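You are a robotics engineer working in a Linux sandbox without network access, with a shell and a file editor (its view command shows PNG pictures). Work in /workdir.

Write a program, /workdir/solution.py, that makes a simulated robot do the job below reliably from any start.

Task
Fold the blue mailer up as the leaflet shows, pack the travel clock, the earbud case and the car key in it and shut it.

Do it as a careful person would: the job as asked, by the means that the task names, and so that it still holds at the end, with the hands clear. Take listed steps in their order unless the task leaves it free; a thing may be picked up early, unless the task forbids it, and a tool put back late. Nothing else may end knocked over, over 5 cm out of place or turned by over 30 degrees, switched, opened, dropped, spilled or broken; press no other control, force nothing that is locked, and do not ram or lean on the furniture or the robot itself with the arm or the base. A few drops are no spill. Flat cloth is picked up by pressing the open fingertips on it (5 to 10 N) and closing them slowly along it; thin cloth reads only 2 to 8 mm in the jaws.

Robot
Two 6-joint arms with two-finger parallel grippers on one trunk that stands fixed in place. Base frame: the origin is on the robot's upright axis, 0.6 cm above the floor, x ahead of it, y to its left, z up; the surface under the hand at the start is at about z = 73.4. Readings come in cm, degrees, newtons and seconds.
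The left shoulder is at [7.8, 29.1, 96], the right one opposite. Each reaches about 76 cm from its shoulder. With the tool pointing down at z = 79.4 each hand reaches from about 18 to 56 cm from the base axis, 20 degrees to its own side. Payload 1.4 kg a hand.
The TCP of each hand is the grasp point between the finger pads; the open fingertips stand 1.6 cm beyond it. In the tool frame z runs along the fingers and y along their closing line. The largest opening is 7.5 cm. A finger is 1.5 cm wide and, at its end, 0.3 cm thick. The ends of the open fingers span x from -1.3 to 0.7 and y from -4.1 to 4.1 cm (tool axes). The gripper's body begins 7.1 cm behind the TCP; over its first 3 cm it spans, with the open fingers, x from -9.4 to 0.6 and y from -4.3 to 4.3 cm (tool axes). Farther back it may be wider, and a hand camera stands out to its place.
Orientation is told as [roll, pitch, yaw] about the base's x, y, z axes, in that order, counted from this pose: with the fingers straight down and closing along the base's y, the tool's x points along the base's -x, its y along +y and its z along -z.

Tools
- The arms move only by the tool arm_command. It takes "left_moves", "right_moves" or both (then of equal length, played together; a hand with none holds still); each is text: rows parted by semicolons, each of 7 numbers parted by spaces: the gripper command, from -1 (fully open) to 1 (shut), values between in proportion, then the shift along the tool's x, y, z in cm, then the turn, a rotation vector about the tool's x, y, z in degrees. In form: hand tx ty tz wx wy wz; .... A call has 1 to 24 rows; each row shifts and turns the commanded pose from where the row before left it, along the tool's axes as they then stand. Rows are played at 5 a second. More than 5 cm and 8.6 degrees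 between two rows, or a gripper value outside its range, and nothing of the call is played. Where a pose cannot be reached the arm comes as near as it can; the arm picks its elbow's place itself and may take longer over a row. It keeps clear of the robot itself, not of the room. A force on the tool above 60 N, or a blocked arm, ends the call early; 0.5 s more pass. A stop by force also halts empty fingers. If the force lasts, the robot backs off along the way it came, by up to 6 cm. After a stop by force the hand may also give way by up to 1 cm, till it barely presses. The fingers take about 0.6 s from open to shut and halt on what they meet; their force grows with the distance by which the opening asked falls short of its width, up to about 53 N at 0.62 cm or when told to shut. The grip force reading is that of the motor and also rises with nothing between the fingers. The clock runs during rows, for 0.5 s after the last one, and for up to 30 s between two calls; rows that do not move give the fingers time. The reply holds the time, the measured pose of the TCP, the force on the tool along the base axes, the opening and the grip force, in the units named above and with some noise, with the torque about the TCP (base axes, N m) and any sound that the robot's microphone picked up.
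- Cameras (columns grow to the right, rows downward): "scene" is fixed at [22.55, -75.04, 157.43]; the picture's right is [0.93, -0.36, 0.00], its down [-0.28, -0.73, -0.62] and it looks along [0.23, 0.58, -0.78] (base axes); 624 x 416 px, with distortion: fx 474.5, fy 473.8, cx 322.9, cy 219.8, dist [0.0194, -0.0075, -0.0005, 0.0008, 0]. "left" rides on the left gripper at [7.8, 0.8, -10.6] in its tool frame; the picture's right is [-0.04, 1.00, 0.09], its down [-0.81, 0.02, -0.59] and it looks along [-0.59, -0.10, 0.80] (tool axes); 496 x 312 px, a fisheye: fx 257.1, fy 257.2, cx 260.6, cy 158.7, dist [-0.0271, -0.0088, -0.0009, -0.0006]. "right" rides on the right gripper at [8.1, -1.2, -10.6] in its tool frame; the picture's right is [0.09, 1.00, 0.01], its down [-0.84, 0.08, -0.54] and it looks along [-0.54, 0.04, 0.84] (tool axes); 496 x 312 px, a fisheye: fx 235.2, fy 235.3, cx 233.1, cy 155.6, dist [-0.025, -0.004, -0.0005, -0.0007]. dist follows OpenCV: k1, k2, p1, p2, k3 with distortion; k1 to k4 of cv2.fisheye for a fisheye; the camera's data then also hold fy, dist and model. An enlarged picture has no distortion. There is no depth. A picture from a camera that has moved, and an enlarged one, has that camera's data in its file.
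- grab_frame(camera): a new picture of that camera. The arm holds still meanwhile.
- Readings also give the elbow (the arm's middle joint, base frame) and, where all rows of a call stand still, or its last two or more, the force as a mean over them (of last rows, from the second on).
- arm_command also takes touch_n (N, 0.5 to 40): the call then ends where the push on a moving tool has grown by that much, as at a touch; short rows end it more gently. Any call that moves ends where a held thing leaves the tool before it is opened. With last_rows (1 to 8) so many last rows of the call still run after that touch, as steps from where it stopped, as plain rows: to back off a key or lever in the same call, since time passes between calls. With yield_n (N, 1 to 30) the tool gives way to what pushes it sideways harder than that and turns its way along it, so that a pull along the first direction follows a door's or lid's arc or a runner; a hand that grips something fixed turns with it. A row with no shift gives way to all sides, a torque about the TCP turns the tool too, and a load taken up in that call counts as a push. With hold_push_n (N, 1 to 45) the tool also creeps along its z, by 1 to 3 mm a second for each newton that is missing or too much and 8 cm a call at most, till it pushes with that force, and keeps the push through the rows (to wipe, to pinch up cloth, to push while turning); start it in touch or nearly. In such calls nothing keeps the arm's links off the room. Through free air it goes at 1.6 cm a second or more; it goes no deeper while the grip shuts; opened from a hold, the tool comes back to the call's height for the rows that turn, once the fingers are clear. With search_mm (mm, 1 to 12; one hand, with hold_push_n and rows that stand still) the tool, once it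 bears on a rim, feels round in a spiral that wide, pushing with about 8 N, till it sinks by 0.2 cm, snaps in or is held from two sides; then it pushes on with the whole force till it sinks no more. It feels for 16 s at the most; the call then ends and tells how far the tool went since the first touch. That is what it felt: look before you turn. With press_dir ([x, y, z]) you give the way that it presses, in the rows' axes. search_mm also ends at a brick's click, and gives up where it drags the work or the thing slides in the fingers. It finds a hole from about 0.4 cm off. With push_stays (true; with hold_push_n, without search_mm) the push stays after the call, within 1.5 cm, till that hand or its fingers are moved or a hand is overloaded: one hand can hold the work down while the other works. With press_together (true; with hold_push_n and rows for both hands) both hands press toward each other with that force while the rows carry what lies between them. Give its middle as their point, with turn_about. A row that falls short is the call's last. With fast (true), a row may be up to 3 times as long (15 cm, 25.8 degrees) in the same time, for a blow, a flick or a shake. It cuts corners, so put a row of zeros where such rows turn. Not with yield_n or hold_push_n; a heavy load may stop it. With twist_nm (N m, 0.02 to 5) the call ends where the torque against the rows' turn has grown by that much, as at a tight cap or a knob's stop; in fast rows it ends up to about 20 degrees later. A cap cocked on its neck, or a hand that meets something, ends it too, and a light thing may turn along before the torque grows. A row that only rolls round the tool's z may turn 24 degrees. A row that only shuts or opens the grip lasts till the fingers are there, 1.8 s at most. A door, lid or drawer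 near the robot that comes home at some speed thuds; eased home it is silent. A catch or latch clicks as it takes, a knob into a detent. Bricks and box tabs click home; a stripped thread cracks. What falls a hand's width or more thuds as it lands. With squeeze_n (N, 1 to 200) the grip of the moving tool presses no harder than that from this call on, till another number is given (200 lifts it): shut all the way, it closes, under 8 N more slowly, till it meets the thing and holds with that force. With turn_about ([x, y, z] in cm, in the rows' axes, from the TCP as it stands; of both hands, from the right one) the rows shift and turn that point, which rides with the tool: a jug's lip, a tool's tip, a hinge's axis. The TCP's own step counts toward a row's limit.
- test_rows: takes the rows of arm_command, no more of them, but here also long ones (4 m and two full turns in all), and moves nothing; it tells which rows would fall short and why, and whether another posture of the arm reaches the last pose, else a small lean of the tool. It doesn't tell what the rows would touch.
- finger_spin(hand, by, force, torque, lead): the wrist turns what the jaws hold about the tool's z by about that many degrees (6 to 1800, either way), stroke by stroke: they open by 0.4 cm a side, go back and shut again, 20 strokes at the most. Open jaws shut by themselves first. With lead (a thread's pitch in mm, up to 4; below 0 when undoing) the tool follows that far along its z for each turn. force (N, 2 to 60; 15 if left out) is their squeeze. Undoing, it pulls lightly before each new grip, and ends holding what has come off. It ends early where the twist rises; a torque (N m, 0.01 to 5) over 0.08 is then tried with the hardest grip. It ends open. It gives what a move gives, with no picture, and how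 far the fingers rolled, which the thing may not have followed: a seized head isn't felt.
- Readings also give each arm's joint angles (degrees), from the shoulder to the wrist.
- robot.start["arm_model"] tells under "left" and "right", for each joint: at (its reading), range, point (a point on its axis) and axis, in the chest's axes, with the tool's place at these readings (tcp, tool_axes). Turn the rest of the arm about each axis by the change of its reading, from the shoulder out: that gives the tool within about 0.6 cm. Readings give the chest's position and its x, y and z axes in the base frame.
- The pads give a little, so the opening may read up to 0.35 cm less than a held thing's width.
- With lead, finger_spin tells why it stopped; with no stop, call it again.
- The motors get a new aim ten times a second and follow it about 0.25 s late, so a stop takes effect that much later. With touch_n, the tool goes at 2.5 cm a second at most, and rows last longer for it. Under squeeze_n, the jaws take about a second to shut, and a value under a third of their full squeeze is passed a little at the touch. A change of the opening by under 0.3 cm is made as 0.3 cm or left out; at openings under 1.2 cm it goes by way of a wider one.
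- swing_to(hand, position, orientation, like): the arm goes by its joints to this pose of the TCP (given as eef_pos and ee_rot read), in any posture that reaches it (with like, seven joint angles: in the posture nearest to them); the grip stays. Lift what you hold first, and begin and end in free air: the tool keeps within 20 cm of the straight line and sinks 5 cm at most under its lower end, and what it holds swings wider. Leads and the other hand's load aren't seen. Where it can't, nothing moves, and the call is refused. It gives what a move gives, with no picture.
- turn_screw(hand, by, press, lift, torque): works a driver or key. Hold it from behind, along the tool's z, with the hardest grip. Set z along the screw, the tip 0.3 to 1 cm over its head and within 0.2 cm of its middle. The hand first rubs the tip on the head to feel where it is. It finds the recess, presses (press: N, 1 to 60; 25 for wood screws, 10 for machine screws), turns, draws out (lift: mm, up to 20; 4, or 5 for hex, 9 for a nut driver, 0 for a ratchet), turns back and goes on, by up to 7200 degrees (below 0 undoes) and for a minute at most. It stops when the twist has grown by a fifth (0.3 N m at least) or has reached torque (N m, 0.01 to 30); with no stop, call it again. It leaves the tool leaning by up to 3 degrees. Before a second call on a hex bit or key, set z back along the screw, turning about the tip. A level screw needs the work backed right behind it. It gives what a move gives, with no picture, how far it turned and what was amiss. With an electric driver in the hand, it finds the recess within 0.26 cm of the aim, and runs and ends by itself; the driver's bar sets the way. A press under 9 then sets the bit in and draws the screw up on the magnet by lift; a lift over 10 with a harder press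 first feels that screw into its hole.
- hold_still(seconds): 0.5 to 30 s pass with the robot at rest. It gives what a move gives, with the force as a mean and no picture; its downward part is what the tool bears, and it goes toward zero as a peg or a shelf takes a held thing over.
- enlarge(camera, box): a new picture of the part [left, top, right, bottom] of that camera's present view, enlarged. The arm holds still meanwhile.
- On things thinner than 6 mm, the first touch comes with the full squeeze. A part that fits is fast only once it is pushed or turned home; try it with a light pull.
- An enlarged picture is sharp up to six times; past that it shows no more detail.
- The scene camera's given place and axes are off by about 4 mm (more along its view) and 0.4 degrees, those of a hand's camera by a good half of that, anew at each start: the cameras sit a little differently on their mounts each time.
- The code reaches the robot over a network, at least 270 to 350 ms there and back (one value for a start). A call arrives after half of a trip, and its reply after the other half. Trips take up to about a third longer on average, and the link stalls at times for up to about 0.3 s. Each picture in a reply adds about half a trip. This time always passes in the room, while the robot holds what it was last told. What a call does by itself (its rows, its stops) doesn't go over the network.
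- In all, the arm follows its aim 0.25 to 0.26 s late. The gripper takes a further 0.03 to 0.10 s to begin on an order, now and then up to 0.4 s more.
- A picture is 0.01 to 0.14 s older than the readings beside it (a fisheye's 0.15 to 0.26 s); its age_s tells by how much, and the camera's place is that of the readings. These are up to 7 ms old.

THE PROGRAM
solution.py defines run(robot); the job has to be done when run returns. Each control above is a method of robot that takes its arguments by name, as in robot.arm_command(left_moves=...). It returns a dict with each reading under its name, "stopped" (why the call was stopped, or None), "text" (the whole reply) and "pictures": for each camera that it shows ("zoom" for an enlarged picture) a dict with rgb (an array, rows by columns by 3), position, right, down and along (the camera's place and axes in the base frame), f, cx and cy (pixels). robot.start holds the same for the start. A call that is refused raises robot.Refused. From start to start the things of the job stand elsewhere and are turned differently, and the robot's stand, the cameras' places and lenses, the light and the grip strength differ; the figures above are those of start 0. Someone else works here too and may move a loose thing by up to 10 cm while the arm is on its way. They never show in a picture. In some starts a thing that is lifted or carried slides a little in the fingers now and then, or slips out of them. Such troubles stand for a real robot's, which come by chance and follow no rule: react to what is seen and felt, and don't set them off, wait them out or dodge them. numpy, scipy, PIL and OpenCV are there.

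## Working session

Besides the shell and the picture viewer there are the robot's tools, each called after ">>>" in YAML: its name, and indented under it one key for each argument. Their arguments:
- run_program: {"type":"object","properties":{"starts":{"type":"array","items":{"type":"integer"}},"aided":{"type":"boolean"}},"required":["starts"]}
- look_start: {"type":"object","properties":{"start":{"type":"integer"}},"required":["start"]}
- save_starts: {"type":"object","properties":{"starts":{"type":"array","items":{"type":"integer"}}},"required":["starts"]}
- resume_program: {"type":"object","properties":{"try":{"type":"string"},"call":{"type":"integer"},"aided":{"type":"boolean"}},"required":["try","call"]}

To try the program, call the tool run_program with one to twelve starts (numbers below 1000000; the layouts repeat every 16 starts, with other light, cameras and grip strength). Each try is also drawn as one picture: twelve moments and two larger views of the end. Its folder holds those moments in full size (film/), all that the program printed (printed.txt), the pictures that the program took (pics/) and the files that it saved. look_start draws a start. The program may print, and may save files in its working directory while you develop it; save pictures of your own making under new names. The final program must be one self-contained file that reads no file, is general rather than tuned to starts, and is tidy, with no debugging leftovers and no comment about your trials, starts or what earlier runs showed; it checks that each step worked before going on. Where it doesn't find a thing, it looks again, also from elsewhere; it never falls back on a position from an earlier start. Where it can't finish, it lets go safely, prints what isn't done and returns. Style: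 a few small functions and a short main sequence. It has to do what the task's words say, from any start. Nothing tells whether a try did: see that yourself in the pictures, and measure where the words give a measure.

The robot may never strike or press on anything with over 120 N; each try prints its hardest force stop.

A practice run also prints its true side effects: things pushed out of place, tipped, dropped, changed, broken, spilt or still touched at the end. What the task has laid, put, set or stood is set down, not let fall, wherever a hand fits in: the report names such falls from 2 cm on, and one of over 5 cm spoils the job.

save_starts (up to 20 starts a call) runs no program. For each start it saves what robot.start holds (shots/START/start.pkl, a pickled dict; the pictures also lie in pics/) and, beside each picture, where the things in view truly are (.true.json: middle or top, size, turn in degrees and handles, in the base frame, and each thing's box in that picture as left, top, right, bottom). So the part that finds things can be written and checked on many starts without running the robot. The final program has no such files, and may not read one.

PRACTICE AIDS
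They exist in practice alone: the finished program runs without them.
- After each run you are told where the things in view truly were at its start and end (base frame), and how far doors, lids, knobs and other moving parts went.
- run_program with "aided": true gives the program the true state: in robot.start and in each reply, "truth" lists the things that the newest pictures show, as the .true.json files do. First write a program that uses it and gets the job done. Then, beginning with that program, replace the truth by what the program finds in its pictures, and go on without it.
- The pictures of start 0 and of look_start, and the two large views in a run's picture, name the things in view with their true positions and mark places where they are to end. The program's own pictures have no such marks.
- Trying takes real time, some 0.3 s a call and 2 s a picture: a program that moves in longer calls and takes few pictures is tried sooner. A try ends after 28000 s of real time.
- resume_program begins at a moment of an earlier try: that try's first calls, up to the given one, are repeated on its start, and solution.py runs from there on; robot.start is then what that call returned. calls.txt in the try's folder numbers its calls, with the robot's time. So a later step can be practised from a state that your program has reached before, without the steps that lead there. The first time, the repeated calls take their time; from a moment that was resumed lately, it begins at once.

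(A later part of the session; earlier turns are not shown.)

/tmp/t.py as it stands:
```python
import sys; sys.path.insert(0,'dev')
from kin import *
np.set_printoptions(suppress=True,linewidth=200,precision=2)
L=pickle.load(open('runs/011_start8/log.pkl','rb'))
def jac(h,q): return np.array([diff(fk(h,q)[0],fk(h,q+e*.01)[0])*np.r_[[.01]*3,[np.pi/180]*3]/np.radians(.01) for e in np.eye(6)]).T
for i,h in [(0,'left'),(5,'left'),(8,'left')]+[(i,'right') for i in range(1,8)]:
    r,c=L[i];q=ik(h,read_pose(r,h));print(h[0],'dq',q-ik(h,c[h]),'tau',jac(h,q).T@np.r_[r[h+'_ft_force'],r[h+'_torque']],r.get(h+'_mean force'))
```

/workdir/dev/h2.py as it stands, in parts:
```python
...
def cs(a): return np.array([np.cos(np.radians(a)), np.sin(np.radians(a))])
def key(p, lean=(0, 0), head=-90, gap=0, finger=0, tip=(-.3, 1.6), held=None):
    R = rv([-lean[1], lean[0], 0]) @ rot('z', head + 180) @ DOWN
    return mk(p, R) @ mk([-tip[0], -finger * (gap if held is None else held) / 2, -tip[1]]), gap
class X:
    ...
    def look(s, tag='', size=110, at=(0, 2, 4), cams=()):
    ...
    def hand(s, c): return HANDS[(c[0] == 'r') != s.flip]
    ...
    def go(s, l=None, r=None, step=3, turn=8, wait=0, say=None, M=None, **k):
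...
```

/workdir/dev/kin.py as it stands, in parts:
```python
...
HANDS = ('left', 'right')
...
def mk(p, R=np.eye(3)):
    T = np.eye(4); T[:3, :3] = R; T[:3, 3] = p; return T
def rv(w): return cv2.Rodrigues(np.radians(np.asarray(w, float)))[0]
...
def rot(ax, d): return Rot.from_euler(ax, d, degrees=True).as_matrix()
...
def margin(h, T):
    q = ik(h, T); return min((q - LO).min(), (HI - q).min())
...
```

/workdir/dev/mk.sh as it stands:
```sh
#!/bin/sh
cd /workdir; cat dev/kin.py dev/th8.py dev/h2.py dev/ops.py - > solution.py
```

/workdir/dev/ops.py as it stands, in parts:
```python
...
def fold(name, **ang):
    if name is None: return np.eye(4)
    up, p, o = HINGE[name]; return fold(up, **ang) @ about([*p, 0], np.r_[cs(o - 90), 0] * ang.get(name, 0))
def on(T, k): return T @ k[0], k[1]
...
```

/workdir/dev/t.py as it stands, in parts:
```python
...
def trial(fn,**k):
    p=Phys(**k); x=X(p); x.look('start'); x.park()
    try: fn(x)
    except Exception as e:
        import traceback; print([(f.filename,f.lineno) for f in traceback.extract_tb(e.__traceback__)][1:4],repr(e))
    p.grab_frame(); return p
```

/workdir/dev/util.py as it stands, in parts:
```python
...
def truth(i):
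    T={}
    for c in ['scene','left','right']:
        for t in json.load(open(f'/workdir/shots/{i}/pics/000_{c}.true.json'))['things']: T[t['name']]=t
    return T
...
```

```bash
cd /workdir && cat dev/phys.py dev/t.py dev/mont.py
```

```text
"""physics stand-in on my own model"""
from sim import *
import copy
KP=np.array([80,80,80,10,10,10.])
class Phys:
    class Refused(Exception): pass
    def __init__(s,xy=(38,-5),yaw=0,ang={},ratio=.6,zt=73.35,**k):
        s.mo=mo=build(zt,**k); s.d=d=mujoco.MjData(mo); s.H=hulls(mo); s.ratio=ratio; s.zt=zt
        s.start=start(8); s.T={h:read_pose(s.start,h) for h in HANDS}; s.g={h:-1 for h in HANDS}; s.sq={h:53 for h in HANDS}
        d.joint('box').qpos=[xy[0]/100,xy[1]/100,(zt+.15)/100,np.cos(np.radians(yaw/2)),0,0,np.sin(np.radians(yaw/2))]
        s.hq=np.array([mo.joint(n).qposadr[0] for n in LONG]); s.aq={h:np.array([mo.joint(h[0]+str(j)).qposadr[0] for j in range(6)]) for h in HANDS}
        for n,a in ang.items(): d.joint(n).qpos=np.radians(a); mo.qpos_spring[mo.joint(n).qposadr]=np.radians(a)
        for h in HANDS:
            setarm(mo,d,h,s.T[h],7.5); mo.qpos_spring[s.aq[h]]=d.qpos[s.aq[h]]
            for j in range(6): mo.jnt_stiffness[mo.joint(h[0]+str(j)).id]=KP[j]
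        s.fq={h:[mo.joint(h[0]+k).qposadr[0] for k in('f1','f-1')] for h in HANDS}
        s.L=geoms(mo,'l_'); s.R=geoms(mo,'r_'); s.C=geoms(mo,'chest'); s.names=[mo.geom(i).name for i in range(mo.ngeom)]; s.n=0; s.seen={}; s.frames=[]; s.lock=set(); s.step(.2)
    def step(s,t,q1={}):
        mo,d=s.mo,s.d; n=max(1,round(t/.01)); q0={h:mo.qpos_spring[s.aq[h]].copy() for h in q1}
        for i in range(n):
            for h in q1: mo.qpos_spring[s.aq[h]]=q0[h]+(np.radians(q1[h]-REST)-q0[h])*(i+1)/n
            for h in HANDS: d.qfrc_applied[s.fq[h]]=np.clip(85*(3.75*(1-s.g[h])-100*d.qpos[s.fq[h]].sum())*.6,-s.sq[h],s.sq[h])
            mo.qpos_spring[s.hq]=np.maximum(mo.qpos_spring[s.hq],s.ratio*d.qpos[s.hq]-.122)
            mujoco.mj_step(mo,d,round(.01/mo.opt.timestep))
        for k in 'lr':
            a=[np.degrees(d.joint(k+c).qpos[0]) for c in 'oti']
            if k not in s.lock and a[0]>84 and sum(a)>265:
                s.lock.add(k); print('  [click]',k)
                for c in 'oti': mo.qpos_spring[mo.joint(k+c).qposadr]=np.pi/2; mo.jnt_stiffness[mo.joint(k+c).id]=2
        f=np.zeros(6)
        for i,c in enumerate(d.contact):
            a,b=sorted([s.names[c.geom1],s.names[c.geom2]],key=lambda n:n[1:2]!='_')
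            if a[1:2]=='_':
                mujoco.mj_contactForce(mo,d,i,f)
                if f[0]>.02: s.seen[a+':'+b]=max(s.seen.get(a+':'+b,0),f[0])
        for v in (mindist(mo,d,s.L,s.R,.015),mindist(mo,d,s.L[3:]+s.R[3:],s.C,.015)):
            if v[1]: k='NEAR '+v[1]+':'+v[2]; s.seen[k]=min(s.seen.get(k,9),v[0])
        s.frames.append((s.n,d.qpos.copy()))
    def pose(s): b=s.d.body('base'); return mk(b.xpos*100,b.xmat.reshape(3,3))
    def angles(s): return dict(zip(LONG,np.degrees(s.d.qpos[s.hq])))
    def rep(s):
        r=dict(s.start); r['text']=''; s.n+=1; M=s.pose()
        r['truth']=[dict(name='blue mailer',centre=M[:3,3].round(2),yaw=np.degrees(np.arctan2(M[1,0],M[0,0])),tilt=round(np.degrees(np.arccos(min(1,M[2,2])))),foot_top_z=[s.zt,s.zt+.3])]
        r['truth']+=[dict(name='blue mailer '+LONG[n],now=a,pivot=app(M,[*[p[2] for p in PAN if p[0]==n][0],0])) for n,a in s.angles().items()]
        for h in HANDS:
            t=s.d.site(h); r[h+'_eef_pos']=t.xpos*100; r[h+'_ee_rot']=Rot.from_matrix(t.xmat.reshape(3,3)@DOWN).as_euler('xyz',degrees=True); r[h+'_finger_gap']=round(100*s.d.qpos[s.fq[h]].sum(),2)
            r[h+'_ft_force']=''; r[h+'_grip_force']=round(-s.d.qfrc_applied[s.fq[h][0]],1)
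        return r
    def arm_command(s,squeeze_n=None,**k):
        R={h:[np.array(r.split(),float) for r in k[h+'_moves'].split(';')] for h in HANDS if h+'_moves' in k}
        for i in range(max(map(len,R.values()))):
            for h in R:
                v=R[h][i]; s.T[h]=s.T[h]@mk(v[1:4],rv(v[4:])); s.g[h]=v[0]
                if squeeze_n: s.sq[h]=min(53,squeeze_n)
            s.step(.2,{h:ik(h,s.T[h]) for h in R})
        s.step(.4); return s.rep()
    def grab_frame(s,**k):
        if s.seen: print('    [f%d]'%len(s.frames),' '.join('%s=%.1f'%kv for kv in s.seen.items())); s.seen={}
        return s.rep()
    enlarge=grab_frame
    def hold_still(s,**k): return s.rep()
    def film(s,idx,views=((200,25),),span=50,cols=4,W=380,Hh=290,at=(0,0,8),out='/workdir/pics/a.png',skip=('upper','elbow','fore','chest','chestl','chestr')):
        d=mujoco.MjData(s.mo); ims=[]
        for i in idx:
            d.qpos[:]=s.frames[min(i,len(s.frames)-1)][1]; mujoco.mj_kinematics(s.mo,d)
            for az,el in views:
                im=render(s.mo,d,s.H,d.body('base').xpos*100+at,az,el,span,W,Hh,skip); cv2.putText(im,str(i),(3,14),0,.5,(0,0,0)); ims.append(im)
        while len(ims)%cols: ims.append(ims[0]*0)
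        Image.fromarray(np.vstack([np.hstack(ims[i:i+cols]) for i in range(0,len(ims),cols)])).save(out)
import sys,time; sys.path.insert(0,'/workdir/dev')
from phys import *
for n in('th8','h2','ops'): exec(compile(open('/workdir/dev/%s.py'%n).read(),n,'exec'))
def trial(fn,**k):
    p=Phys(**k); x=X(p); x.look('start'); x.park()
    try: fn(x)
    except Exception as e:
        import traceback; print([(f.filename,f.lineno) for f in traceback.extract_tb(e.__traceback__)][1:4],repr(e))
    p.grab_frame(); return p
import sys,glob,numpy as np,cv2
from PIL import Image
run=sorted(glob.glob('/workdir/runs/%s*'%sys.argv[1]))[-1] if sys.argv[1]!='last' else sorted(glob.glob('/workdir/runs/*'))[-1]
fs=sorted(glob.glob(run+'/pics/*%s.png'%sys.argv[2]));n=len(fs);fs=eval('fs[%s]'%sys.argv[3]) if ',' not in sys.argv[3] else [fs[int(i)] for i in sys.argv[3].split(',') if i]
cols=int(sys.argv[4]) if len(sys.argv)>4 else 3;w=int(sys.argv[5]) if len(sys.argv)>5 else 480;hh=w*2//3
ims=[]
for f in fs:
    im=np.array(Image.open(f).convert('RGB').resize((w,hh),Image.LANCZOS));im=(255*(im/255.)**.7).astype(np.uint8);cv2.putText(im,f.split('/')[-1][:-4],(3,14),0,.5,(255,255,0));ims.append(im)
while len(ims)%cols: ims.append(ims[0]*0)
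Image.fromarray(np.vstack([np.hstack(ims[i:i+cols]) for i in range(0,len(ims),cols)])).save('/workdir/pics/a.png');print(run,n)
```

```bash
cd /workdir && cat dev/sim.py dev/model.py dev/util.py dev/fitflat.py
```

```text
"""offline stand-in for the robot, on my own model"""
import sys; sys.path.insert(0,'/workdir/dev')
from model import *
from util import *
from scipy.spatial import ConvexHull
LONG={'F':'front wall','B':'back wall','lid':'lid','flap':'tuck flap'}
for n in('left','right'): LONG.update({n[0]+'fe':n+' front ear',n[0]+'be':n+' back ear',n[0]+'o':n+' outer wall',n[0]+'t':n+' wall top',n[0]+'i':n+' inner wall',n[0]+'w':n+' lid wing'})
def hulls(mo):
    H={}
    for i in range(mo.ngeom):
        t=mo.geom_type[i];s=mo.geom_size[i]
        if t==7: k=mo.geom_dataid[i];V=mo.mesh_vert[mo.mesh_vertadr[k]:][:mo.mesh_vertnum[k]]
        elif t==6: V=np.array([(a,b,c) for a in(-1,1) for b in(-1,1) for c in(-1,1)])*s
        else: V=np.array([(s[0]*np.cos(a),s[0]*np.sin(a),z*s[1]) for a in np.arange(12)*np.pi/6 for z in(-1,1)])
        h=ConvexHull(V);H[i]=(V,h.simplices,h.equations[:,:3])
    return H
def render(mo,d,H,at,az,el,span,W=420,Hh=320,skip=()):
    a,e=np.radians([az,el]);fw=-np.array([np.cos(a)*np.cos(e),np.sin(a)*np.cos(e),np.sin(e)]);rt=np.array([-np.sin(a),np.cos(a),0]);R=np.array([rt,np.cross(fw,rt),fw])
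    im=np.full((Hh,W,3),230.);Z=np.full((Hh,W),1e9);ID=np.full((Hh,W),-1);k=W/span
    for i,(V,S,N) in H.items():
        if mo.geom(i).name[2:] in skip or mo.geom(i).name in skip: continue
        G=d.geom_xmat[i].reshape(3,3);P=((V@G.T+d.geom_xpos[i])*100-at)@R.T*k+[W/2,Hh/2,0];NN=N@G.T@R.T
        for s,n in zip(S,NN):
            if n[2]>-1e-3: continue
            p=P[s];x0,y0=np.maximum(p[:,:2].min(0).astype(int),0);x1,y1=np.minimum(p[:,:2].max(0).astype(int)+2,[W,Hh])
            if x0>=x1 or y0>=y1: continue
            mk_=np.zeros((y1-y0,x1-x0),np.uint8);cv2.fillConvexPoly(mk_,((p[:,:2]-[x0,y0])*16).astype(np.int32),1,8,4)
            yy,xx=np.mgrid[y0:y1,x0:x1];z=np.clip(p[0,2]-(n[0]*(xx-p[0,0])+n[1]*(yy-p[0,1]))/n[2],p[:,2].min(),p[:,2].max());o=(mk_>0)&(z<Z[y0:y1,x0:x1])
            Z[y0:y1,x0:x1][o]=z[o];ID[y0:y1,x0:x1][o]=i;im[y0:y1,x0:x1][o]=mo.geom_rgba[i,:3]*255*(.75+.5*(n@[-.4,-.6,-.7]))
    im[(ID!=np.roll(ID,1,0))|(ID!=np.roll(ID,1,1))]*=.4
    return np.clip(im,0,255).astype(np.uint8)
class Kin:
    class Refused(Exception): pass
    def __init__(s,i):
        s.start=start(i); s.T={h:read_pose(s.start,h) for h in HANDS}; s.truth=list(truth(i).values()); s.n=0; s.g={h:-1 for h in HANDS}
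        s.mo=build(); s.d=mujoco.MjData(s.mo); s.L=geoms(s.mo,'l_'); s.R=geoms(s.mo,'r_'); s.seen=set()
    def rep(s):
        r=dict(s.start); r['truth']=s.truth; s.n+=1
        for h in HANDS: r[h+'_eef_pos']=s.T[h][:3,3]; r[h+'_ee_rot']=Rot.from_matrix(s.T[h][:3,:3]@DOWN).as_euler('xyz',degrees=True)
        return r
    def check(s):
        for h in HANDS: setarm(s.mo,s.d,h,s.T[h],3.75*(1-s.g[h]))
        mujoco.mj_kinematics(s.mo,s.d)
        for v in (mindist(s.mo,s.d,s.L,s.R,.012),mindist(s.mo,s.d,s.L[1:]+s.R[1:],[s.mo.geom('chest').id],.012)):
            if v[1] and v[1:] not in s.seen: s.seen.add(v[1:]); print('call',s.n,'close %.1f %s %s'%v,file=sys.stderr)
    def arm_command(s,**k):
        R={h:[np.array(r.split(),float) for r in k[h+'_moves'].split(';')] for h in HANDS if h+'_moves' in k}
        for i in range(max(map(len,R.values()))):
            for h in R: v=R[h][i]; s.T[h]=s.T[h]@mk(v[1:4],rv(v[4:])); s.g[h]=v[0]
            s.check()
        return s.rep()
    def swing_to(s,hand,position,orientation,like=None): s.T[hand]=mk(position,rot('xyz',orientation)@DOWN); s.check(); return s.rep()
    def __getattr__(s,n): return lambda **k: s.rep()
"""my own MuJoCo model of the cell (metres); geometry measured from pictures"""
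import numpy as np, mujoco
from kin import *
def f(v): return ' '.join('%.6g'%x for x in np.ravel(v))
def m(v): return f(np.array(v,float)/100)
# panels: name,parent,pivot(u,v),axis,polygon
def panels():
    P=[('base',None,(0,0),None,[(-9.83,-5.9),(9.83,-5.9),(9.83,5.9),(-9.83,5.9)]),
    ('F','base',(0,-5.9),(-1,0,0),[(-9.61,-12.19),(9.61,-12.19),(9.61,-5.9),(-9.61,-5.9)]),
    ('B','base',(0,5.9),(1,0,0),[(-9.61,5.9),(9.61,5.9),(9.61,12.21),(-9.61,12.21)]),
    ('lid','B',(0,12.21),(1,0,0),[(-8.79,12.21),(8.79,12.21),(8.79,23.67),(-8.79,23.67)]),
    ('flap','lid',(0,23.67),(1,0,0),[(-8.26,23.67),(8.26,23.67),(8.26,27.3),(7.97,28.35),(7.1,29.18),(6.05,29.43),(-6.05,29.43),(-7.1,29.18),(-7.97,28.35),(-8.26,27.3)])]
    ear=np.array([(9.48,6.24),(14.6,6.24),(15.03,6.66),(15.03,10.44),(12.5,11.84),(9.48,12.0)])
    for s,n in((-1,'l'),(1,'r')):
        S=np.array([s,1]);a=(0,-s,0)
        P+=[(n+'fe','F',(9.48*s,-9.1),a,ear*[s,-1]),(n+'be','B',(9.48*s,9.1),a,ear*S),
        (n+'o','base',(9.83*s,0),a,S*[(9.83,-6.06),(16.12,-6.06),(16.12,6.06),(9.83,6.06)]),
        (n+'t',n+'o',(16.12*s,0),a,S*[(16.12,-5.66),(16.82,-5.66),(16.82,5.66),(16.12,5.66)]),
        (n+'i',n+'t',(16.82*s,0),a,S*[(16.82,-5.63),(22.93,-5.32),(22.93,5.32),(16.82,5.63)]),
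        (n+'w','lid',(8.69*s,17.8),a,S*[(8.69,12.54),(9.6,12.67),(10.6,13.08),(11.7,13.95),(13,15.45),(14.14,17.38),(14.14,21.15),(8.69,23.03)])]
    return P
PAN=panels()
FING=[[(x,y,z) for z,x0,x1,t in sec for x in(x0,x1) for y in(0,t)] for sec in(
 ((1.6,-.85,.35,.25),(0,-2.3,.4,.6),(-2,-4.2,.45,1.1)),((-2,-4.2,.45,1.1),(-3.8,-6.2,.5,2.)),((-3.8,-6.2,.5,2.),(-5.1,-9.4,.55,2.7),(-6.6,-9.4,.55,2.7)))]
TCP0=np.array([28.11,30,104.37])
def arm(h,meshes,mu=1.2):
    s=1 if h=='left' else -1;Y=np.array([1,s,1.]);n=h[0];x=''
    tl=lambda p:(TCP0+np.array(p)*[-1,1,-1])*Y
    cyl=lambda nm,a,b,r,t='cylinder':f'<geom name="{n}_{nm}" class="{n}" type="{t}" fromto="{m(np.array(a)*Y)} {m(np.array(b)*Y)}" size="{r/100}"/>'
    box=lambda nm,c,sz,e='':f'<geom name="{n}_{nm}" class="{n}" type="box" pos="{m(c)}" size="{m(sz)}" {e}/>'
    G=['',cyl('upper',(8,30,96),(8,30,122.4),3.3,'capsule'),cyl('fore',(12,30,128.4),(32.5,30,128.4),3.2,'capsule')+cyl('elbow',(8,25.5,122.4),(8,34.5,122.4),3.8),
       cyl('j4',(32.5,26.7,128.4),(32.5,33.3,128.4),3.1)+cyl('j5',(36,30,121),(42.3,30,121),3.1),cyl('j6',(32.5,30,124),(32.5,30,118.5),2.9),
       cyl('motor',(32.5,30,118.5),(32.5,30,112.8),2.85)+box('plate',tl((-4.4,0,-7.6)),(5,4.3,1))+box('knob',tl((-8.5,0,-9.6)),(1.1,1.6,1.1))
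       +box('boom',tl((3,.5,-12)),(4.5,.4,.4))+box('cam',tl((8.4,1,-11.7)),(1.1,1.1,1.1),'euler="0 -36 0"')]
    for j in range(6):
        a=AXES[j]*([1,1,1] if s>0 else [-1,1,-1]);mm,c=MASS[j]
        x+=f'<body name="{n}{j}" gravcomp="1"><inertial pos="{m(np.array(c)*Y)}" mass="{max(mm,.1)}" diaginertia="0.001 0.001 0.001"/><joint name="{n}{j}" pos="{m(PIV[j]*Y)}" axis="{f(a)}" armature="{.03 if j<3 else .005}" damping="{5 if j<3 else 1.5}" frictionloss="{.3 if j<3 else .1}"/>'+G[j]
    x+=f'<site name="{h}" pos="{m(TCP0*Y)}" xyaxes="-1 0 0 0 1 0"/>'
    for k in(1,-1):
        x+=f'<body name="{n}f{k}" gravcomp="1"><inertial pos="{m(tl((-2,0,-3)))}" mass=".05" diaginertia="1e-4 1e-4 1e-4"/><joint name="{n}f{k}" type="slide" axis="0 {k} 0" range="0 .0375" armature=".5" damping="60"/>'
        for i,V in enumerate(FING):
            meshes.append(f'<mesh name="{n}f{k}{i}" vertex="{m(TCP0*Y+np.array(V)*[-1,k,-1])}"/>');x+=f'<geom name="{n}_fing{"+" if k>0 else "-"}{i}" class="{n}" type="mesh" mesh="{n}f{k}{i}" friction="{mu} .005 .0001"/>'
        x+='</body>'
    return x+'</body>'*6
WID={'F':19,'B':19,'lid':17.5,'flap':16.5,'fe':5.8,'be':5.8,'o':12,'t':11.3,'i':11.3,'w':10.5}
def build(zt=74.,mu=1.5,mucard=.4,mutable=.4,dens=160,dt=.002,kk=.0047,lo=-10):
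    meshes=[]
    def body(nm):
        _,par,pv,ax,poly=[p for p in PAN if p[0]==nm][0];poly=np.array(poly,float)
        if nm[1:]=='i': poly[1:3,0]*=22.85/22.93
        meshes.append(f'<mesh name="p{nm}" vertex="{m([(u,v,z) for u,v in poly for z in(-.148,.148)])}"/>')
        x=f'<body name="{nm}">'+(f'<joint name="{nm}" pos="{m([*pv,0])}" axis="{f(ax)}" armature="2e-5" damping="1e-3" stiffness="{kk*WID[nm[1:] if nm[0] in "lr" and nm!="lid" else nm]}" range="{lo} 178"/>' if par else '<freejoint name="box"/>')
        x+=f'<geom name="{nm}" class="card" type="mesh" mesh="p{nm}"/>'
        return x+''.join(body(p[0]) for p in PAN if p[1]==nm)+'</body>'
    w=arm('left',meshes,mu)+arm('right',meshes,mu)+body('base')
    return mujoco.MjModel.from_xml_string(f'''<mujoco><option timestep="{dt}" integrator="implicitfast" cone="elliptic" impratio="10"><flag multiccd="enable"/></option>
<default><geom solref=".004 1" solimp=".99 .999 .001"/><default class="l"><geom contype="2" conaffinity="1" friction=".5" rgba=".35 .3 .3 1"/></default><default class="r"><geom contype="4" conaffinity="1" friction=".5" rgba=".3 .35 .3 1"/></default>
<default class="card"><geom density="{dens}" friction="{mucard}" rgba=".25 .45 .8 1"/></default></default><asset>{"".join(meshes)}</asset>
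<worldbody><geom name="table" type="box" pos="{m([55,0,zt-2])}" size="{m([35,70,2])}" friction="{mutable}" rgba=".75 .6 .45 1"/><geom name="chest" type="box" pos="{m([3,0,82])}" size="{m([13.5,41,3])}" contype="0" conaffinity="0" rgba=".2 .2 .2 1"/><geom name="chestl" type="cylinder" pos=".06 .3 .91" size=".05 .08" contype="0" conaffinity="0" rgba=".2 .2 .2 1"/><geom name="chestr" type="cylinder" pos=".06 -.3 .91" size=".05 .08" contype="0" conaffinity="0" rgba=".2 .2 .2 1"/>{w}</worldbody>
<equality><joint joint1="lf1" joint2="lf-1" solref=".004 1"/><joint joint1="rf1" joint2="rf-1" solref=".004 1"/></equality></mujoco>''')
def setarm(mo,d,h,T,gap=0):
    for j,q in enumerate(ik(h,T)-REST): d.joint(h[0]+str(j)).qpos=np.radians(q)
    for k in('f1','f-1'): d.joint(h[0]+k).qpos=gap/200
def geoms(mo,pre): return [i for i in range(mo.ngeom) if mo.geom(i).name.startswith(pre)]
from scipy.optimize import nnls
def verts(mo,i):
    t=mo.geom_type[i];s=mo.geom_size[i]
    if t==7: k=mo.geom_dataid[i];return mo.mesh_vert[mo.mesh_vertadr[k]:][:mo.mesh_vertnum[k]]
    if t==6: return np.array([(a,b,c) for a in(-1,1) for b in(-1,1) for c in(-1,1)])*s
    return np.array([(s[0]*np.cos(a),s[0]*np.sin(a),z*s[1]) for a in np.arange(16)*np.pi/8 for z in(-1,1)])
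_V={}
def wverts(mo,d,i):
    if i not in _V: _V[i]=verts(mo,i)
    return 100*(_V[i]@d.geom_xmat[i].reshape(3,3).T+d.geom_xpos[i])
def cdist(A,B):
    c=A.mean(0);Mx=np.zeros((5,len(A)+len(B)));Mx[:3,:len(A)]=(A-c).T;Mx[:3,len(A):]=-(B-c).T;Mx[3,:len(A)]=1e3;Mx[4,len(A):]=1e3
    return nnls(Mx,np.array([0,0,0,1e3,1e3]),maxiter=1000)[1]
def mindist(mo,d,A,B,mx=.08):
    best=(mx*100,'','');A=np.array(A);B=np.array(B)
    D=100*(np.linalg.norm(d.geom_xpos[A][:,None]-d.geom_xpos[B],axis=2)-mo.geom_rbound[A][:,None]-mo.geom_rbound[B])
    for i,j in zip(*np.nonzero(D<best[0])):
        v=cdist(wverts(mo,d,A[i]),wverts(mo,d,B[j]))
        if v<best[0]: best=(v,mo.geom(A[i]).name,mo.geom(B[j]).name)
    return best
import json,pickle,glob,numpy as np,cv2
from PIL import Image
from scipy.spatial.transform import Rotation as Rot
def loadpic(path):
    d=json.load(open(path[:-4]+'.json')); d={k:(np.array(v) if isinstance(v,list) else v) for k,v in d.items()}
    d['rgb']=np.array(Image.open(path).convert('RGB')); return d
def proj(p,X):
    X=np.asarray(X,float); R=np.array([p['right'],p['down'],p['along']])
    c=(X-p['position'])@R.T
    if p.get('model')=='fisheye':
        r=np.hypot(c[...,0],c[...,1]); th=np.arctan2(r,c[...,2]); k=p['dist']
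        td=th*(1+k[0]*th**2+k[1]*th**4+k[2]*th**6+k[3]*th**8); s=td/np.maximum(r,1e-9); x=c[...,0]*s;y=c[...,1]*s
    else:
        x=c[...,0]/c[...,2];y=c[...,1]/c[...,2]
        if 'dist' in p:
            k1,k2,p1,p2,k3=p['dist'];r2=x*x+y*y;g=1+k1*r2+k2*r2**2+k3*r2**3
            x,y=x*g+2*p1*x*y+p2*(r2+2*x*x),y*g+p1*(r2+2*y*y)+2*p2*x*y
    return np.stack([p['f']*x+p['cx'],p.get('fy',p['f'])*y+p['cy']],-1)
def truth(i):
    T={}
    for c in ['scene','left','right']:
        for t in json.load(open(f'/workdir/shots/{i}/pics/000_{c}.true.json'))['things']: T[t['name']]=t
    return T
def start(i): return pickle.load(open(f'/workdir/shots/{i}/start.pkl','rb'))
def rect(p,c,yaw,z,ur,vr,s):
    u,v=np.meshgrid(np.arange(ur[0],ur[1],1/s),np.arange(vr[1],vr[0],-1/s)); a=np.radians(yaw)
    X=np.stack([c[0]+u*np.cos(a)-v*np.sin(a),c[1]+u*np.sin(a)+v*np.cos(a),u*0+z],-1)
    q=proj(p,X).astype(np.float32)
    return cv2.remap(p['rgb'],q[...,0],q[...,1],cv2.INTER_CUBIC)
HALF=[(0,-11.14),(0.55,-11.28),(0.92,-11.66),(1.05,-12.19),(9.61,-12.19),(9.63,-11.98),(12.5,-11.84),(15.03,-10.44),(15.03,-6.66),(14.6,-6.24),(14.6,-6.06),(16.25,-6.06),(16.25,-5.66),(22.96,-5.32),
(22.96,5.32),(16.25,5.66),(16.25,6.06),(14.6,6.06),(14.6,6.24),(15.03,6.66),(15.03,10.44),(12.5,11.84),(9.6,12.02),(9.6,12.67),(10.6,13.08),(11.7,13.95),(13,15.45),(14.14,17.38),(14.14,21.15),(8.8,23.03),(8.79,23.79),(8.26,23.79),(8.26,27.3),(7.97,28.35),(7.1,29.18),(6.05,29.43),(0,29.43)]
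OUT=np.array(HALF+[(-u,v) for u,v in HALF[-2:0:-1]])
def boxpose(T):
    """precise pose from the pivots"""
    P={'back wall':(0,5.9),'front wall':(0,-5.9),'lid':(0,12.21),'tuck flap':(0,23.67)}
    for s,n in((-1,'left'),(1,'right')):
        P.update({n+' back ear':(9.48*s,9.12),n+' front ear':(9.48*s,-9.1),n+' inner wall':(16.82*s,0),n+' wall top':(16.12*s,0),n+' outer wall':(9.83*s,0),n+' lid wing':(8.69*s,17.8)})
    A=[(0,0)];B=[T['blue mailer']['centre'][:2]]
    for n,p in P.items():
        if 'blue mailer '+n in T: A.append(p);B.append(T['blue mailer '+n]['pivot'][:2])
    A=np.array(A)@[1,1j];B=np.array(B)@[1,1j]
    r=np.sum((B-B.mean())*np.conj(A-A.mean()));r/=abs(r);c=B.mean()-r*A.mean()
    M=np.eye(4);M[:3,:3]=Rot.from_euler('z',np.angle(r)).as_matrix();z=T['blue mailer']
    M[:3,3]=[c.real,c.imag,(z['centre'][2]+sum(z['foot_top_z']))/3]; return M
from util import *
from scipy.optimize import least_squares
from scipy.ndimage import map_coordinates
pts=[];nrm=[]
for a,b in zip(OUT,np.roll(OUT,-1,0)):
    L=np.linalg.norm(b-a)
    if L<.8: continue
    for t in (np.arange(int(L/.3))+.5)/int(L/.3): pts.append(a+t*(b-a)); nrm.append([(b-a)[1]/L,-(b-a)[0]/L])
pts=np.c_[pts,np.full(len(pts),.15)];nrm=np.c_[nrm,np.zeros(len(pts))]
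def moved(p,x,about):
    R=Rot.from_rotvec(x[:3]).as_matrix();q=dict(p)
    for k in('right','down','along'):q[k]=R@p[k]
    q['position']=about+R@(p['position']-about)+x[3:];return q
def fit(p,M,about,x=None,ws=(30,25,20,12,8,5,3,3)):
    X=pts@M[:3,:3].T+M[:3,3];N=nrm@M[:3,:3].T
    f=cv2.GaussianBlur(p['rgb'].astype(np.float32),(0,0),.7);b=(f[...,2]-f[...,0])/(f[...,2]+f[...,0]+20);b2=(f[...,2]-f[...,0])
    x=np.zeros(6) if x is None else x
    for w in ws:
        q=moved(p,x,about);a=proj(q,X);t=proj(q,X+.1*np.cross([0,0,1],N))-a;n=np.c_[t[:,1],-t[:,0]];n/=np.linalg.norm(n,axis=1)[:,None]
        n*=np.sign(np.sum(n*(proj(q,X+.1*N)-a),1))[:,None]
        s=np.arange(-w-2,w+2.1,.25);g=a[:,None]+s[None,:,None]*n[:,None]
        v=map_coordinates(b,[g[...,1],g[...,0]],order=1,cval=0)
        d=v[:,6:-10]-v[:,10:-6];d=np.where((v[:,:-16]>.12)&(v[:,16:]<-.08),d,0);k=d.argmax(1);ok=d.max(1)>.05
        tg=a+s[8:-8][k][:,None]*n
        r=least_squares(lambda x:np.r_[np.sum((proj(moved(p,x,about),X[ok])-tg[ok])*n[ok],1),x[3:]*.3,x[:3]*3],x,loss='soft_l1',f_scale=w/6);x=r.x
    return x,ok.sum(),np.sqrt(np.mean(r.fun**2)),(X[ok],tg[ok],n[ok]),np.sqrt(np.diag(np.linalg.inv(r.jac.T@r.jac)))
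```

View /workdir/start0/pics/000_scene.png

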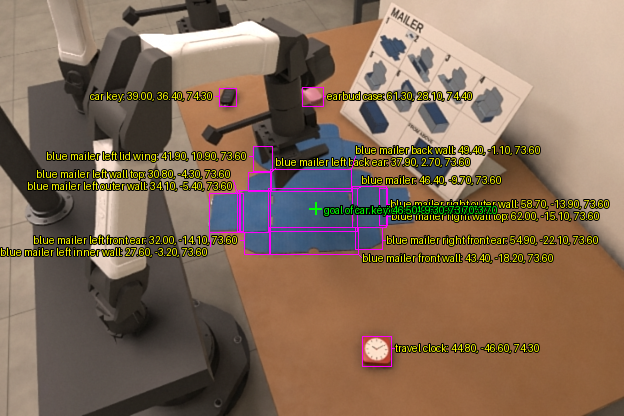

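```bash
cd /workdir/dev && cat > /tmp/a.py <<'E'
from t import *
import json
T=truth(8); print(T['blue mailer lid']); print([ (n,t) for n,t in T.items() if 'mailer' not in n][:5])
def grip(e,psi,head,r=3.):
    # front wall at angle e, tool in its plane
    return fold('F',F=e)@mk([0,-5.9-r,0],rot('x',90))@key([0,0,0],(psi,0),head)[0]
for pos,yaw in(((39,-5),0),((39,-12),0),((39,-5),20),((39,-5),-45),((39,5),-45),((42,0),-60)):
  M=mk([*pos,73.5],rot('z',yaw))
  for h in HANDS:
    for head in(0,180):
      print(pos,yaw,h,head,[(psi,[int(margin(h,M@grip(e,psi,head))) for e in(28,90,152)]) for psi in(0,-15,-30)])
E
python3 - < /tmp/a.py
```

```text
Traceback (most recent call last):
  File "<stdin>", line 3, in <module>
KeyError: 'blue mailer lid'
```

```bash
cd /workdir/dev && sed -i "s/T=truth(8)/T=truth(0)/" /tmp/a.py && python3 - < /tmp/a.py
```

```text
Traceback (most recent call last):
  File "<stdin>", line 3, in <module>
KeyError: 'blue mailer lid'
```

```bash
cd /workdir/dev && sed -i "s/T\['blue mailer lid'\]/T['blue mailer back wall'],T['blue mailer']/" /tmp/a.py && python3 - < /tmp/a.py
```

```text
{'name': 'blue mailer back wall', 'centre': [49.4, -1.1, 73.6], 'moves': 'turns', 'axis': [0.95, -0.33, 0.0], 'pivot': [48.3, -4.1, 73.6], 'now': -0.0, 'shut_open': [90.0, 0.0], 'box': [267, 107, 358, 206]} {'name': 'blue mailer', 'centre': [46.4, -9.7, 73.6], 'size': [19.6, 11.8, 0.3], 'yaw': -19.0, 'tilt': 0, 'foot_top_z': [73.4, 73.7], 'box': [207, 69, 333, 197]}
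[('travel clock', {'name': 'travel clock', 'centre': [44.8, -46.6, 74.3], 'size': [5.1, 5.1, 1.8], 'yaw': -26.0, 'tilt': 0, 'foot_top_z': [73.4, 75.2], 'box': [48, 93, 76, 132]}), ('earbud case', {'name': 'earbud case', 'centre': [61.3, 28.1, 74.4], 'size': [4.4, 6.1, 1.9], 'yaw': 6.0, 'tilt': 0, 'foot_top_z': [73.4, 75.4], 'box': [387, 208, 412, 229]}), ('car key', {'name': 'car key', 'centre': [39.0, 36.4, 74.3], 'size': [3.6, 7.5, 1.7], 'yaw': -29.0, 'tilt': 0, 'foot_top_z': [73.4, 75.1], 'box': [454, 134, 470, 161]})]
(39, -5) 0 left 0 [(0, [-111, -7, -3]), (-15, [-91, -3, 6]), (-30, [-70, -1, 11])]
(39, -5) 0 left 180 [(0, [-135, -17, 38]), (-15, [-120, 26, 38]), (-30, [-101, 49, 20])]
(39, -5) 0 right 0 [(0, [-60, -28, -37]), (-15, [-29, -24, -7]), (-30, [-9, -22, 2])]
(39, -5) 0 right 180 [(0, [26, 42, -47]), (-15, [29, 63, -32]), (-30, [21, 48, -1])]
(39, -12) 0 left 0 [(0, [-152, -20, 3]), (-15, [-131, 0, 9]), (-30, [-108, 1, 13])]
(39, -12) 0 left 180 [(0, [-176, -42, 44]), (-15, [-161, -23, 43]), (-30, [-142, 1, 29])]
(39, -12) 0 right 0 [(0, [-35, -39, -7]), (-15, [-59, -36, 1]), (-30, [-27, -34, -5])]
(39, -12) 0 right 180 [(0, [27, 46, -31]), (-15, [25, 55, 0]), (-30, [29, 39, 24])]
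(39, -5) 20 left 0 [(0, [-138, 11, 15]), (-15, [-124, 15, 19]), (-30, [-107, 19, 20])]
(39, -5) 20 left 180 [(0, [-152, -16, 38]), (-15, [-144, 8, 25]), (-30, [-132, 27, 17])]
(39, -5) 20 right 0 [(0, [-25, -51, -5]), (-15, [-48, -50, -14]), (-30, [-42, -50, -35])]
(39, -5) 20 right 180 [(0, [16, 38, -28]), (-15, [25, 63, 10]), (-30, [25, 50, 22])]
(39, -5) -45 left 0 [(0, [-31, -52, -33]), (-15, [-23, -51, -60]), (-30, [-50, -51, -33])]
(39, -5) -45 left 180 [(0, [-56, 8, -21]), (-15, [-25, 49, 25]), (-30, [22, 75, 27])]
(39, -5) -45 right 0 [(0, [-28, 25, -59]), (-15, [-20, 33, -55]), (-30, [-1, 40, -51])]
(39, -5) -45 right 180 [(0, [-12, 43, -61]), (-15, [-28, 36, -60]), (-30, [-27, 28, -58])]
(39, 5) -45 left 0 [(0, [-14, -61, -15]), (-15, [-29, -61, -31]), (-30, [-59, -61, -61])]
(39, 5) -45 left 180 [(0, [-17, 37, -11]), (-15, [26, 62, 26]), (-30, [22, 52, 22])]
(39, 5) -45 right 0 [(0, [0, 35, -82]), (-15, [11, 38, -78]), (-30, [30, 32, -75])]
(39, 5) -45 right 180 [(0, [-2, 31, -81]), (-15, [-2, 24, -83]), (-30, [9, 17, -82])]
(42, 0) -60 left 0 [(0, [-37, -47, -31]), (-15, [-57, -46, -13]), (-30, [-27, -46, -33])]
(42, 0) -60 left 180 [(0, [17, 27, -47]), (-15, [25, 55, -20]), (-30, [29, 65, 22])]
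(42, 0) -60 right 0 [(0, [5, 42, -77]), (-15, [24, 35, -77]), (-30, [27, 24, -76])]
(42, 0) -60 right 180 [(0, [-7, 22, -74]), (-15, [3, 15, -78]), (-30, [1, 6, -80])]
```

```bash
cd /workdir/dev && cat >> ops.py <<'E'
def lever(x, c, hinge, out, length, head, top=40, psi=0, t0=-1.4):
    d = cs(out); f = 1 if cs(head - 90) @ d < 0 else -1; ax = np.r_[cs(out - 90), 0]; h = x.hand(c)
    k = lambda z, a, gap: on(mk([*(hinge - .7 * d), z], rv(a * ax)), key([0, 0, 0], psi * cs(head), head, gap, f, (.35 if psi else -.3, 1.6)))
    def tq(r):
        a = x.M[:3, :3] @ (ax * ([1, -1, -1] if x.flip else 1)); return np.array([r[h + '_ft_force'][2], a @ r[h + '_torque']]) if r[h + '_ft_force'] else np.zeros(2)
    a = tq(x.go(**{c: [k(10, t0, 7.5), k(2, t0, 7.5), k(.9, t0, 7.5)]}, wait=1))
    b = tq(x.go(**{c: k(-.6, t0, 7.5)}, step=.4, wait=1)); print('   land', b - a)
    x.go(**{c: [k(-.6, t0, g) for g in np.linspace(7.5, length + .1, 5)[1:]]}, wait=3, say='close')
    x.go(**{c: k(-.9, top, length - .4)}, turn=3, say='lever'); x.look('lever')
    x.go(**{c: [k(-.8, top, length + 1.4)] * 3 + [k(1, top, length + 1.4), k(7, top / 2, length + 1.4)]}); x.look('rel')
def front_wall(x, top=150, shift=-5):
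    lever(x, 'r', np.array([-3, -5.9]), -90, 6.29, 180)
    f = x.ang['F']
    def grip(f, r, gap, e, psi=-22, dv=0): return on(mk([0, dv - 5.9 - 3.5 * cs(f)[0], 3.5 * cs(f)[1]], rot('x', 90 - e)) @ mk([-1, 0, 0], rot('y', psi)), key([0, 0, r - 3.5], (0, 0), 180, gap))
    x.go(r=[grip(40, 11, 3, 45), grip(f, 8, 2.5, 30), grip(f, 3.5, 1.8, 30), grip(f + 4, 3.5, 0, 30)], step=1.5, wait=3, say='grip'); x.look('grip')
    x.go(r=[grip(a, 3.5, 0, a, dv=shift * (a - 30) / 60) for a in np.linspace(30, 90, 9)], say='up'); x.look('up')
    x.go(r=[grip(a, 3.5, 0, a) for a in np.linspace(90, top, 12)], wait=1, say='over'); x.look('over')
    x.go(r=[grip(a, 3.5, 0, a) for a in np.linspace(top, 80, 9)]); x.look('back')
    return grip
def bendtest(x):
    lever(x, 'l', np.array([-3, 23.67]), 90, 5.76, 180)
    f = x.ang['flap']
    def grip(b, l, f, r, gap, e): return key([0, *([5.9, 0] + 6.31 * cs(b) + 11.46 * cs(b + l) + r * cs(b + l + f))], (-8, 90 - e), 188, gap)
    x.go(l=[grip(10, 0, f, 10, 3, 45), grip(0, 0, f, 8, 2.5, 28), grip(0, 0, f, 3.3, 1.8, 28), grip(0, 0, f, 3.3, 0, 28)], step=1.5, wait=3, say='grip'); x.look('grip')
    for b, l in ((15, -5), (30, -10), (45, -20), (60, -35)):
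        x.go(l=grip(b, l, 28 - b - l, 3.3, 0, 28), step=1, say='up'); x.look(b)
    x.go(l=grip(60, -5, -27, 3.3, 0, 28), step=1, say='up'); x.look(b)
E
./mk.sh <<'E'
def run(robot):
    x = X(robot); x.look(); x.flip = True; x.look()
    front_wall(x); bendtest(x)
E
python3 - <<'E'
from t import *
def fn(x):
    front_wall(x); bendtest(x)
p=trial(fn,xy=(39,-4.7),yaw=-3,ang=dict(F=5,flap=5,ri=61))
E
```

```text
LOOK start [39.  -4.7] 73.5 -3.0 tilt 0 F=3 flap=4 ri=61
   land [0. 0.]
   close r tip [-3.   -8.72  0.07] lag [-0.  -0.3  0.8 -0.1  0.3  0.1] F  gap 6.38 -0.4
   lever r tip [-2.81 -7.44  2.19] lag [0.2 0.  1.2 0.1 0.3 0.8] F  gap 5.87 -1.0
    [f46] r_fing+0:base=10.2 r_fing-0:F=7.0
LOOK lever [39.14 -3.86] 73.51 -2.2 tilt 0 F=6
    [f54] r_fing+0:F=2.6
LOOK rel [39.13 -3.85] 73.51 -2.2 tilt 0 
   grip r tip [-1.08 -8.86  1.96] lag [-0.   0.4  1.3  3.3 -0.6  1.6] F  gap 0.37 18.9
    [f76] r_fing-0:table=41.1 r_fing+0:F=26.5 r_fing-0:F=22.0
LOOK grip [39.55 -1.72] 73.51 0.4 tilt 0 F=22
   up r tip [ 0.24 -7.88  5.28] lag [ 1.2  2.8  1.7  6.8 -2.6  2.1] F  gap 0.39 20.0
    [f86] r_fing+0:F=21.9 r_fing-0:F=18.7
LOOK up [41.37 -2.38] 73.5 3.0 tilt 0 F=77
   margin right -25.7 (12, [53.0, 101.0, 4.0, 114.0, 144.0, 57.0]) 13
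[('<stdin>', 3), ('ops', 66), ('h2', 55)] Exception('unreachable')
```

>>> resume_program:
  try: "021_start8"
  call: 17
  aided: true

```text
start 8: the program crashed; ended at 59 s after 14 calls; force stops 0; side effects: none; picture: runs/024_start8/film.png
truly, at the start (base frame, cm): blue mailer middle [40.1, 9.6, 73.5], turned -112.0 degrees; travel clock middle [52.6, 41.3, 74.2], turned -87.0 degrees; blue mailer inside top [40.5, 9.4, 73.7], turned -112.0 degrees; earbud case middle [25.8, 42.6, 74.5], turned -94.0 degrees; car key middle [44.0, -30.2, 74.2], turned -148.0 degrees; blue mailer left front ear middle [36.5, 24.2, 73.5], turned to -0.0 degrees (shut 90.0, open 0.0); blue mailer left wall top middle [46.4, 24.8, 73.5], turned to 0.0 degrees (shut 90.0, open 0.0); blue mailer left inner wall middle [47.7, 28.0, 73.5], turned to 0.0 degrees (shut 90.0, open 0.0); blue mailer left outer wall middle [45.1, 21.6, 73.5], turned to -0.0 degrees (shut 90.0, open 0.0); blue mailer front wall middle [31.8, 13.0, 73.5], turned to 0.0 degrees (shut 90.0, open 0.0); blue mailer left back ear middle [53.0, 17.4, 73.5], turned to 0.0 degrees (shut 90.0, open 0.0); blue mailer right inner wall middle [32.6, -8.9, 73.5], turned to 0.0 degrees (shut 90.0, open 0.0); blue mailer right front ear middle [27.3, 1.7, 73.5], turned to -0.0 degrees (shut 90.0, open 0.0); blue mailer back wall middle [48.5, 6.1, 73.5], turned to -0.0 degrees (shut 90.0, open 0.0); blue mailer right wall top middle [33.9, -5.7, 73.5], turned to 0.0 degrees (shut 90.0, open 0.0); blue mailer right outer wall middle [35.2, -2.5, 73.5], turned to -0.0 degrees (shut 90.0, open 0.0)
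truly, at the end (base frame, cm): blue mailer middle [39.4, 3.2, 73.5], turned -178.0 degrees; travel clock middle [52.6, 41.3, 74.2], turned -87.0 degrees; blue mailer inside top [39.4, 2.8, 73.7], turned -178.0 degrees; earbud case middle [25.8, 42.6, 74.5], turned -94.0 degrees; car key middle [44.0, -30.2, 74.2], turned -148.0 degrees; blue mailer front wall middle [39.1, 12.2, 73.8], turned to 5.5 degrees (shut 90.0, open 0.0); blue mailer right front ear middle [27.0, 11.7, 73.8], turned to -0.1 degrees (shut 90.0, open 0.0); blue mailer left front ear middle [51.2, 12.5, 73.8], turned to -0.1 degrees (shut 90.0, open 0.0); blue mailer right outer wall middle [26.4, 2.8, 73.5], turned to 0.1 degrees (shut 90.0, open 0.0); blue mailer right wall top middle [22.9, 2.7, 73.5], turned to -0.1 degrees (shut 90.0, open 0.0); blue mailer left outer wall middle [52.4, 3.6, 73.5], turned to 0.0 degrees (shut 90.0, open 0.0); blue mailer back wall middle [39.7, -5.9, 73.5], turned to -0.2 degrees (shut 90.0, open 0.0); blue mailer tuck flap middle [40.2, -23.3, 73.5], turned to 0.0 degrees (shut 90.0, open 0.0); blue mailer right inner wall middle [19.5, 2.6, 73.5], turned to -0.1 degrees (shut 90.0, open 0.0); blue mailer right lid wing middle [28.9, -15.1, 73.5], turned to 0.0 degrees (shut 90.0, open 0.0); blue mailer left wall top middle [55.9, 3.7, 73.5], turned to 1.1 degrees (shut 90.0, open 0.0)
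truly, parts that move: blue mailer left front ear turns from 90 (shut) to 0 (open) degrees: -0 at the start, -0.1 to -0 on the way, -0.1 at the end; blue mailer left wall top turns from 90 (shut) to 0 (open) degrees: 0 at the start, 0 to 1.3 on the way, 1.1 at the end; blue mailer left inner wall turns from 90 (shut) to 0 (open) degrees: 0 at the start, 0 to 0 on the way, 0 at the end; blue mailer left outer wall turns from 90 (shut) to 0 (open) degrees: -0 at the start, -0 to 0.9 on the way, 0 at the end; blue mailer front wall turns from 90 (shut) to 0 (open) degrees: 0 at the start, 0 to 5.7 on the way, 5.5 at the end; blue mailer left back ear turns from 90 (shut) to 0 (open) degrees: 0 at the start, 0 to 0 on the way, 0 at the end; blue mailer right inner wall turns from 90 (shut) to 0 (open) degrees: 0 at the start, -0.1 to 0 on the way, -0.1 at the end; blue mailer right front ear turns from 90 (shut) to 0 (open) degrees: -0 at the start, -0.1 to -0 on the way, -0.1 at the end
LOOK  [39.   4.7] 73.5 -177.1 tilt 0 
LOOK  [39.   4.7] 73.5 -177.1 tilt 0 
   land [11.6  -0.38]
   close r tip [-3.01 -8.59 -0.08] lag [ 0.   0.2  0.6 -0.1  0.7  0.2] F [-0.1, 4.1, 12.6] gap 6.53 9.7
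   lever r tip [-3.18 -8.03  2.08] lag [-0.2  0.6  1.   1.2  1.4 -0.5] F [-0.2, -1.6, 9.7] gap 5.95 0.0
LOOK lever [39.   4.5] 73.5 -177.1 tilt 0 F=6 lt=1
LOOK rel [39.16  4.1 ] 73.5 -177.2 tilt 0 
   grip r tip [-1.03 -9.45  0.66] lag [-0.   0.1  0.1 -0.2 -0.1  0.1] F [-0.3, 0.9, 0.3] gap 0.0 38.5
LOOK grip [39.4  3.2] 73.5 -178.2 tilt 0 
   up r tip [ -0.93 -10.95   3.73] lag [ 0.1  0.1  0.2 -0.6 -0.   0. ] F [0.6, 1.0, -0.3] gap 0.0 38.7
LOOK up [39.4  3.2] 73.5 -178.2 tilt 0 
   margin left -25.8 (12, [55.0, 99.0, 8.0, 114.0, 138.0, 64.0]) 13
Traceback (most recent call last):
  File "solution.py", line 207, in run
    front_wall(x); bendtest(x)
    ~~~~~~~~~~^^^
  File "solution.py", line 194, in front_wall
    x.go(r=[grip(a, 3.5, 0, a) for a in np.linspace(90, top, 12)], wait=1, say='over'); x.look('over')
    ~~~~^^^^^^^^^^^^^^^^^^^^^^^^^^^^^^^^^^^^^^^^^^^^^^^^^^^^^^^^^^^^^^^^^^^^^^^^^^^^^^
  File "solution.py", line 105, in go
    R = {h: s.rows(h, p if isinstance(p, list) else [p], step, turn, s.M if M is None else M) for h, p in P.items()}
            ~~~~~~^^^^^^^^^^^^^^^^^^^^^^^^^^^^^^^^^^^^^^^^^^^^^^^^^^^^^^^^^^^^^^^^^^^^^^^^^^^
  File "solution.py", line 101, in rows
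    if m[0] < 0: raise Exception('unreachable')
                 ^^^^^^^^^^^^^^^^^^^^^^^^^^^^^^
Exception: unreachable
```

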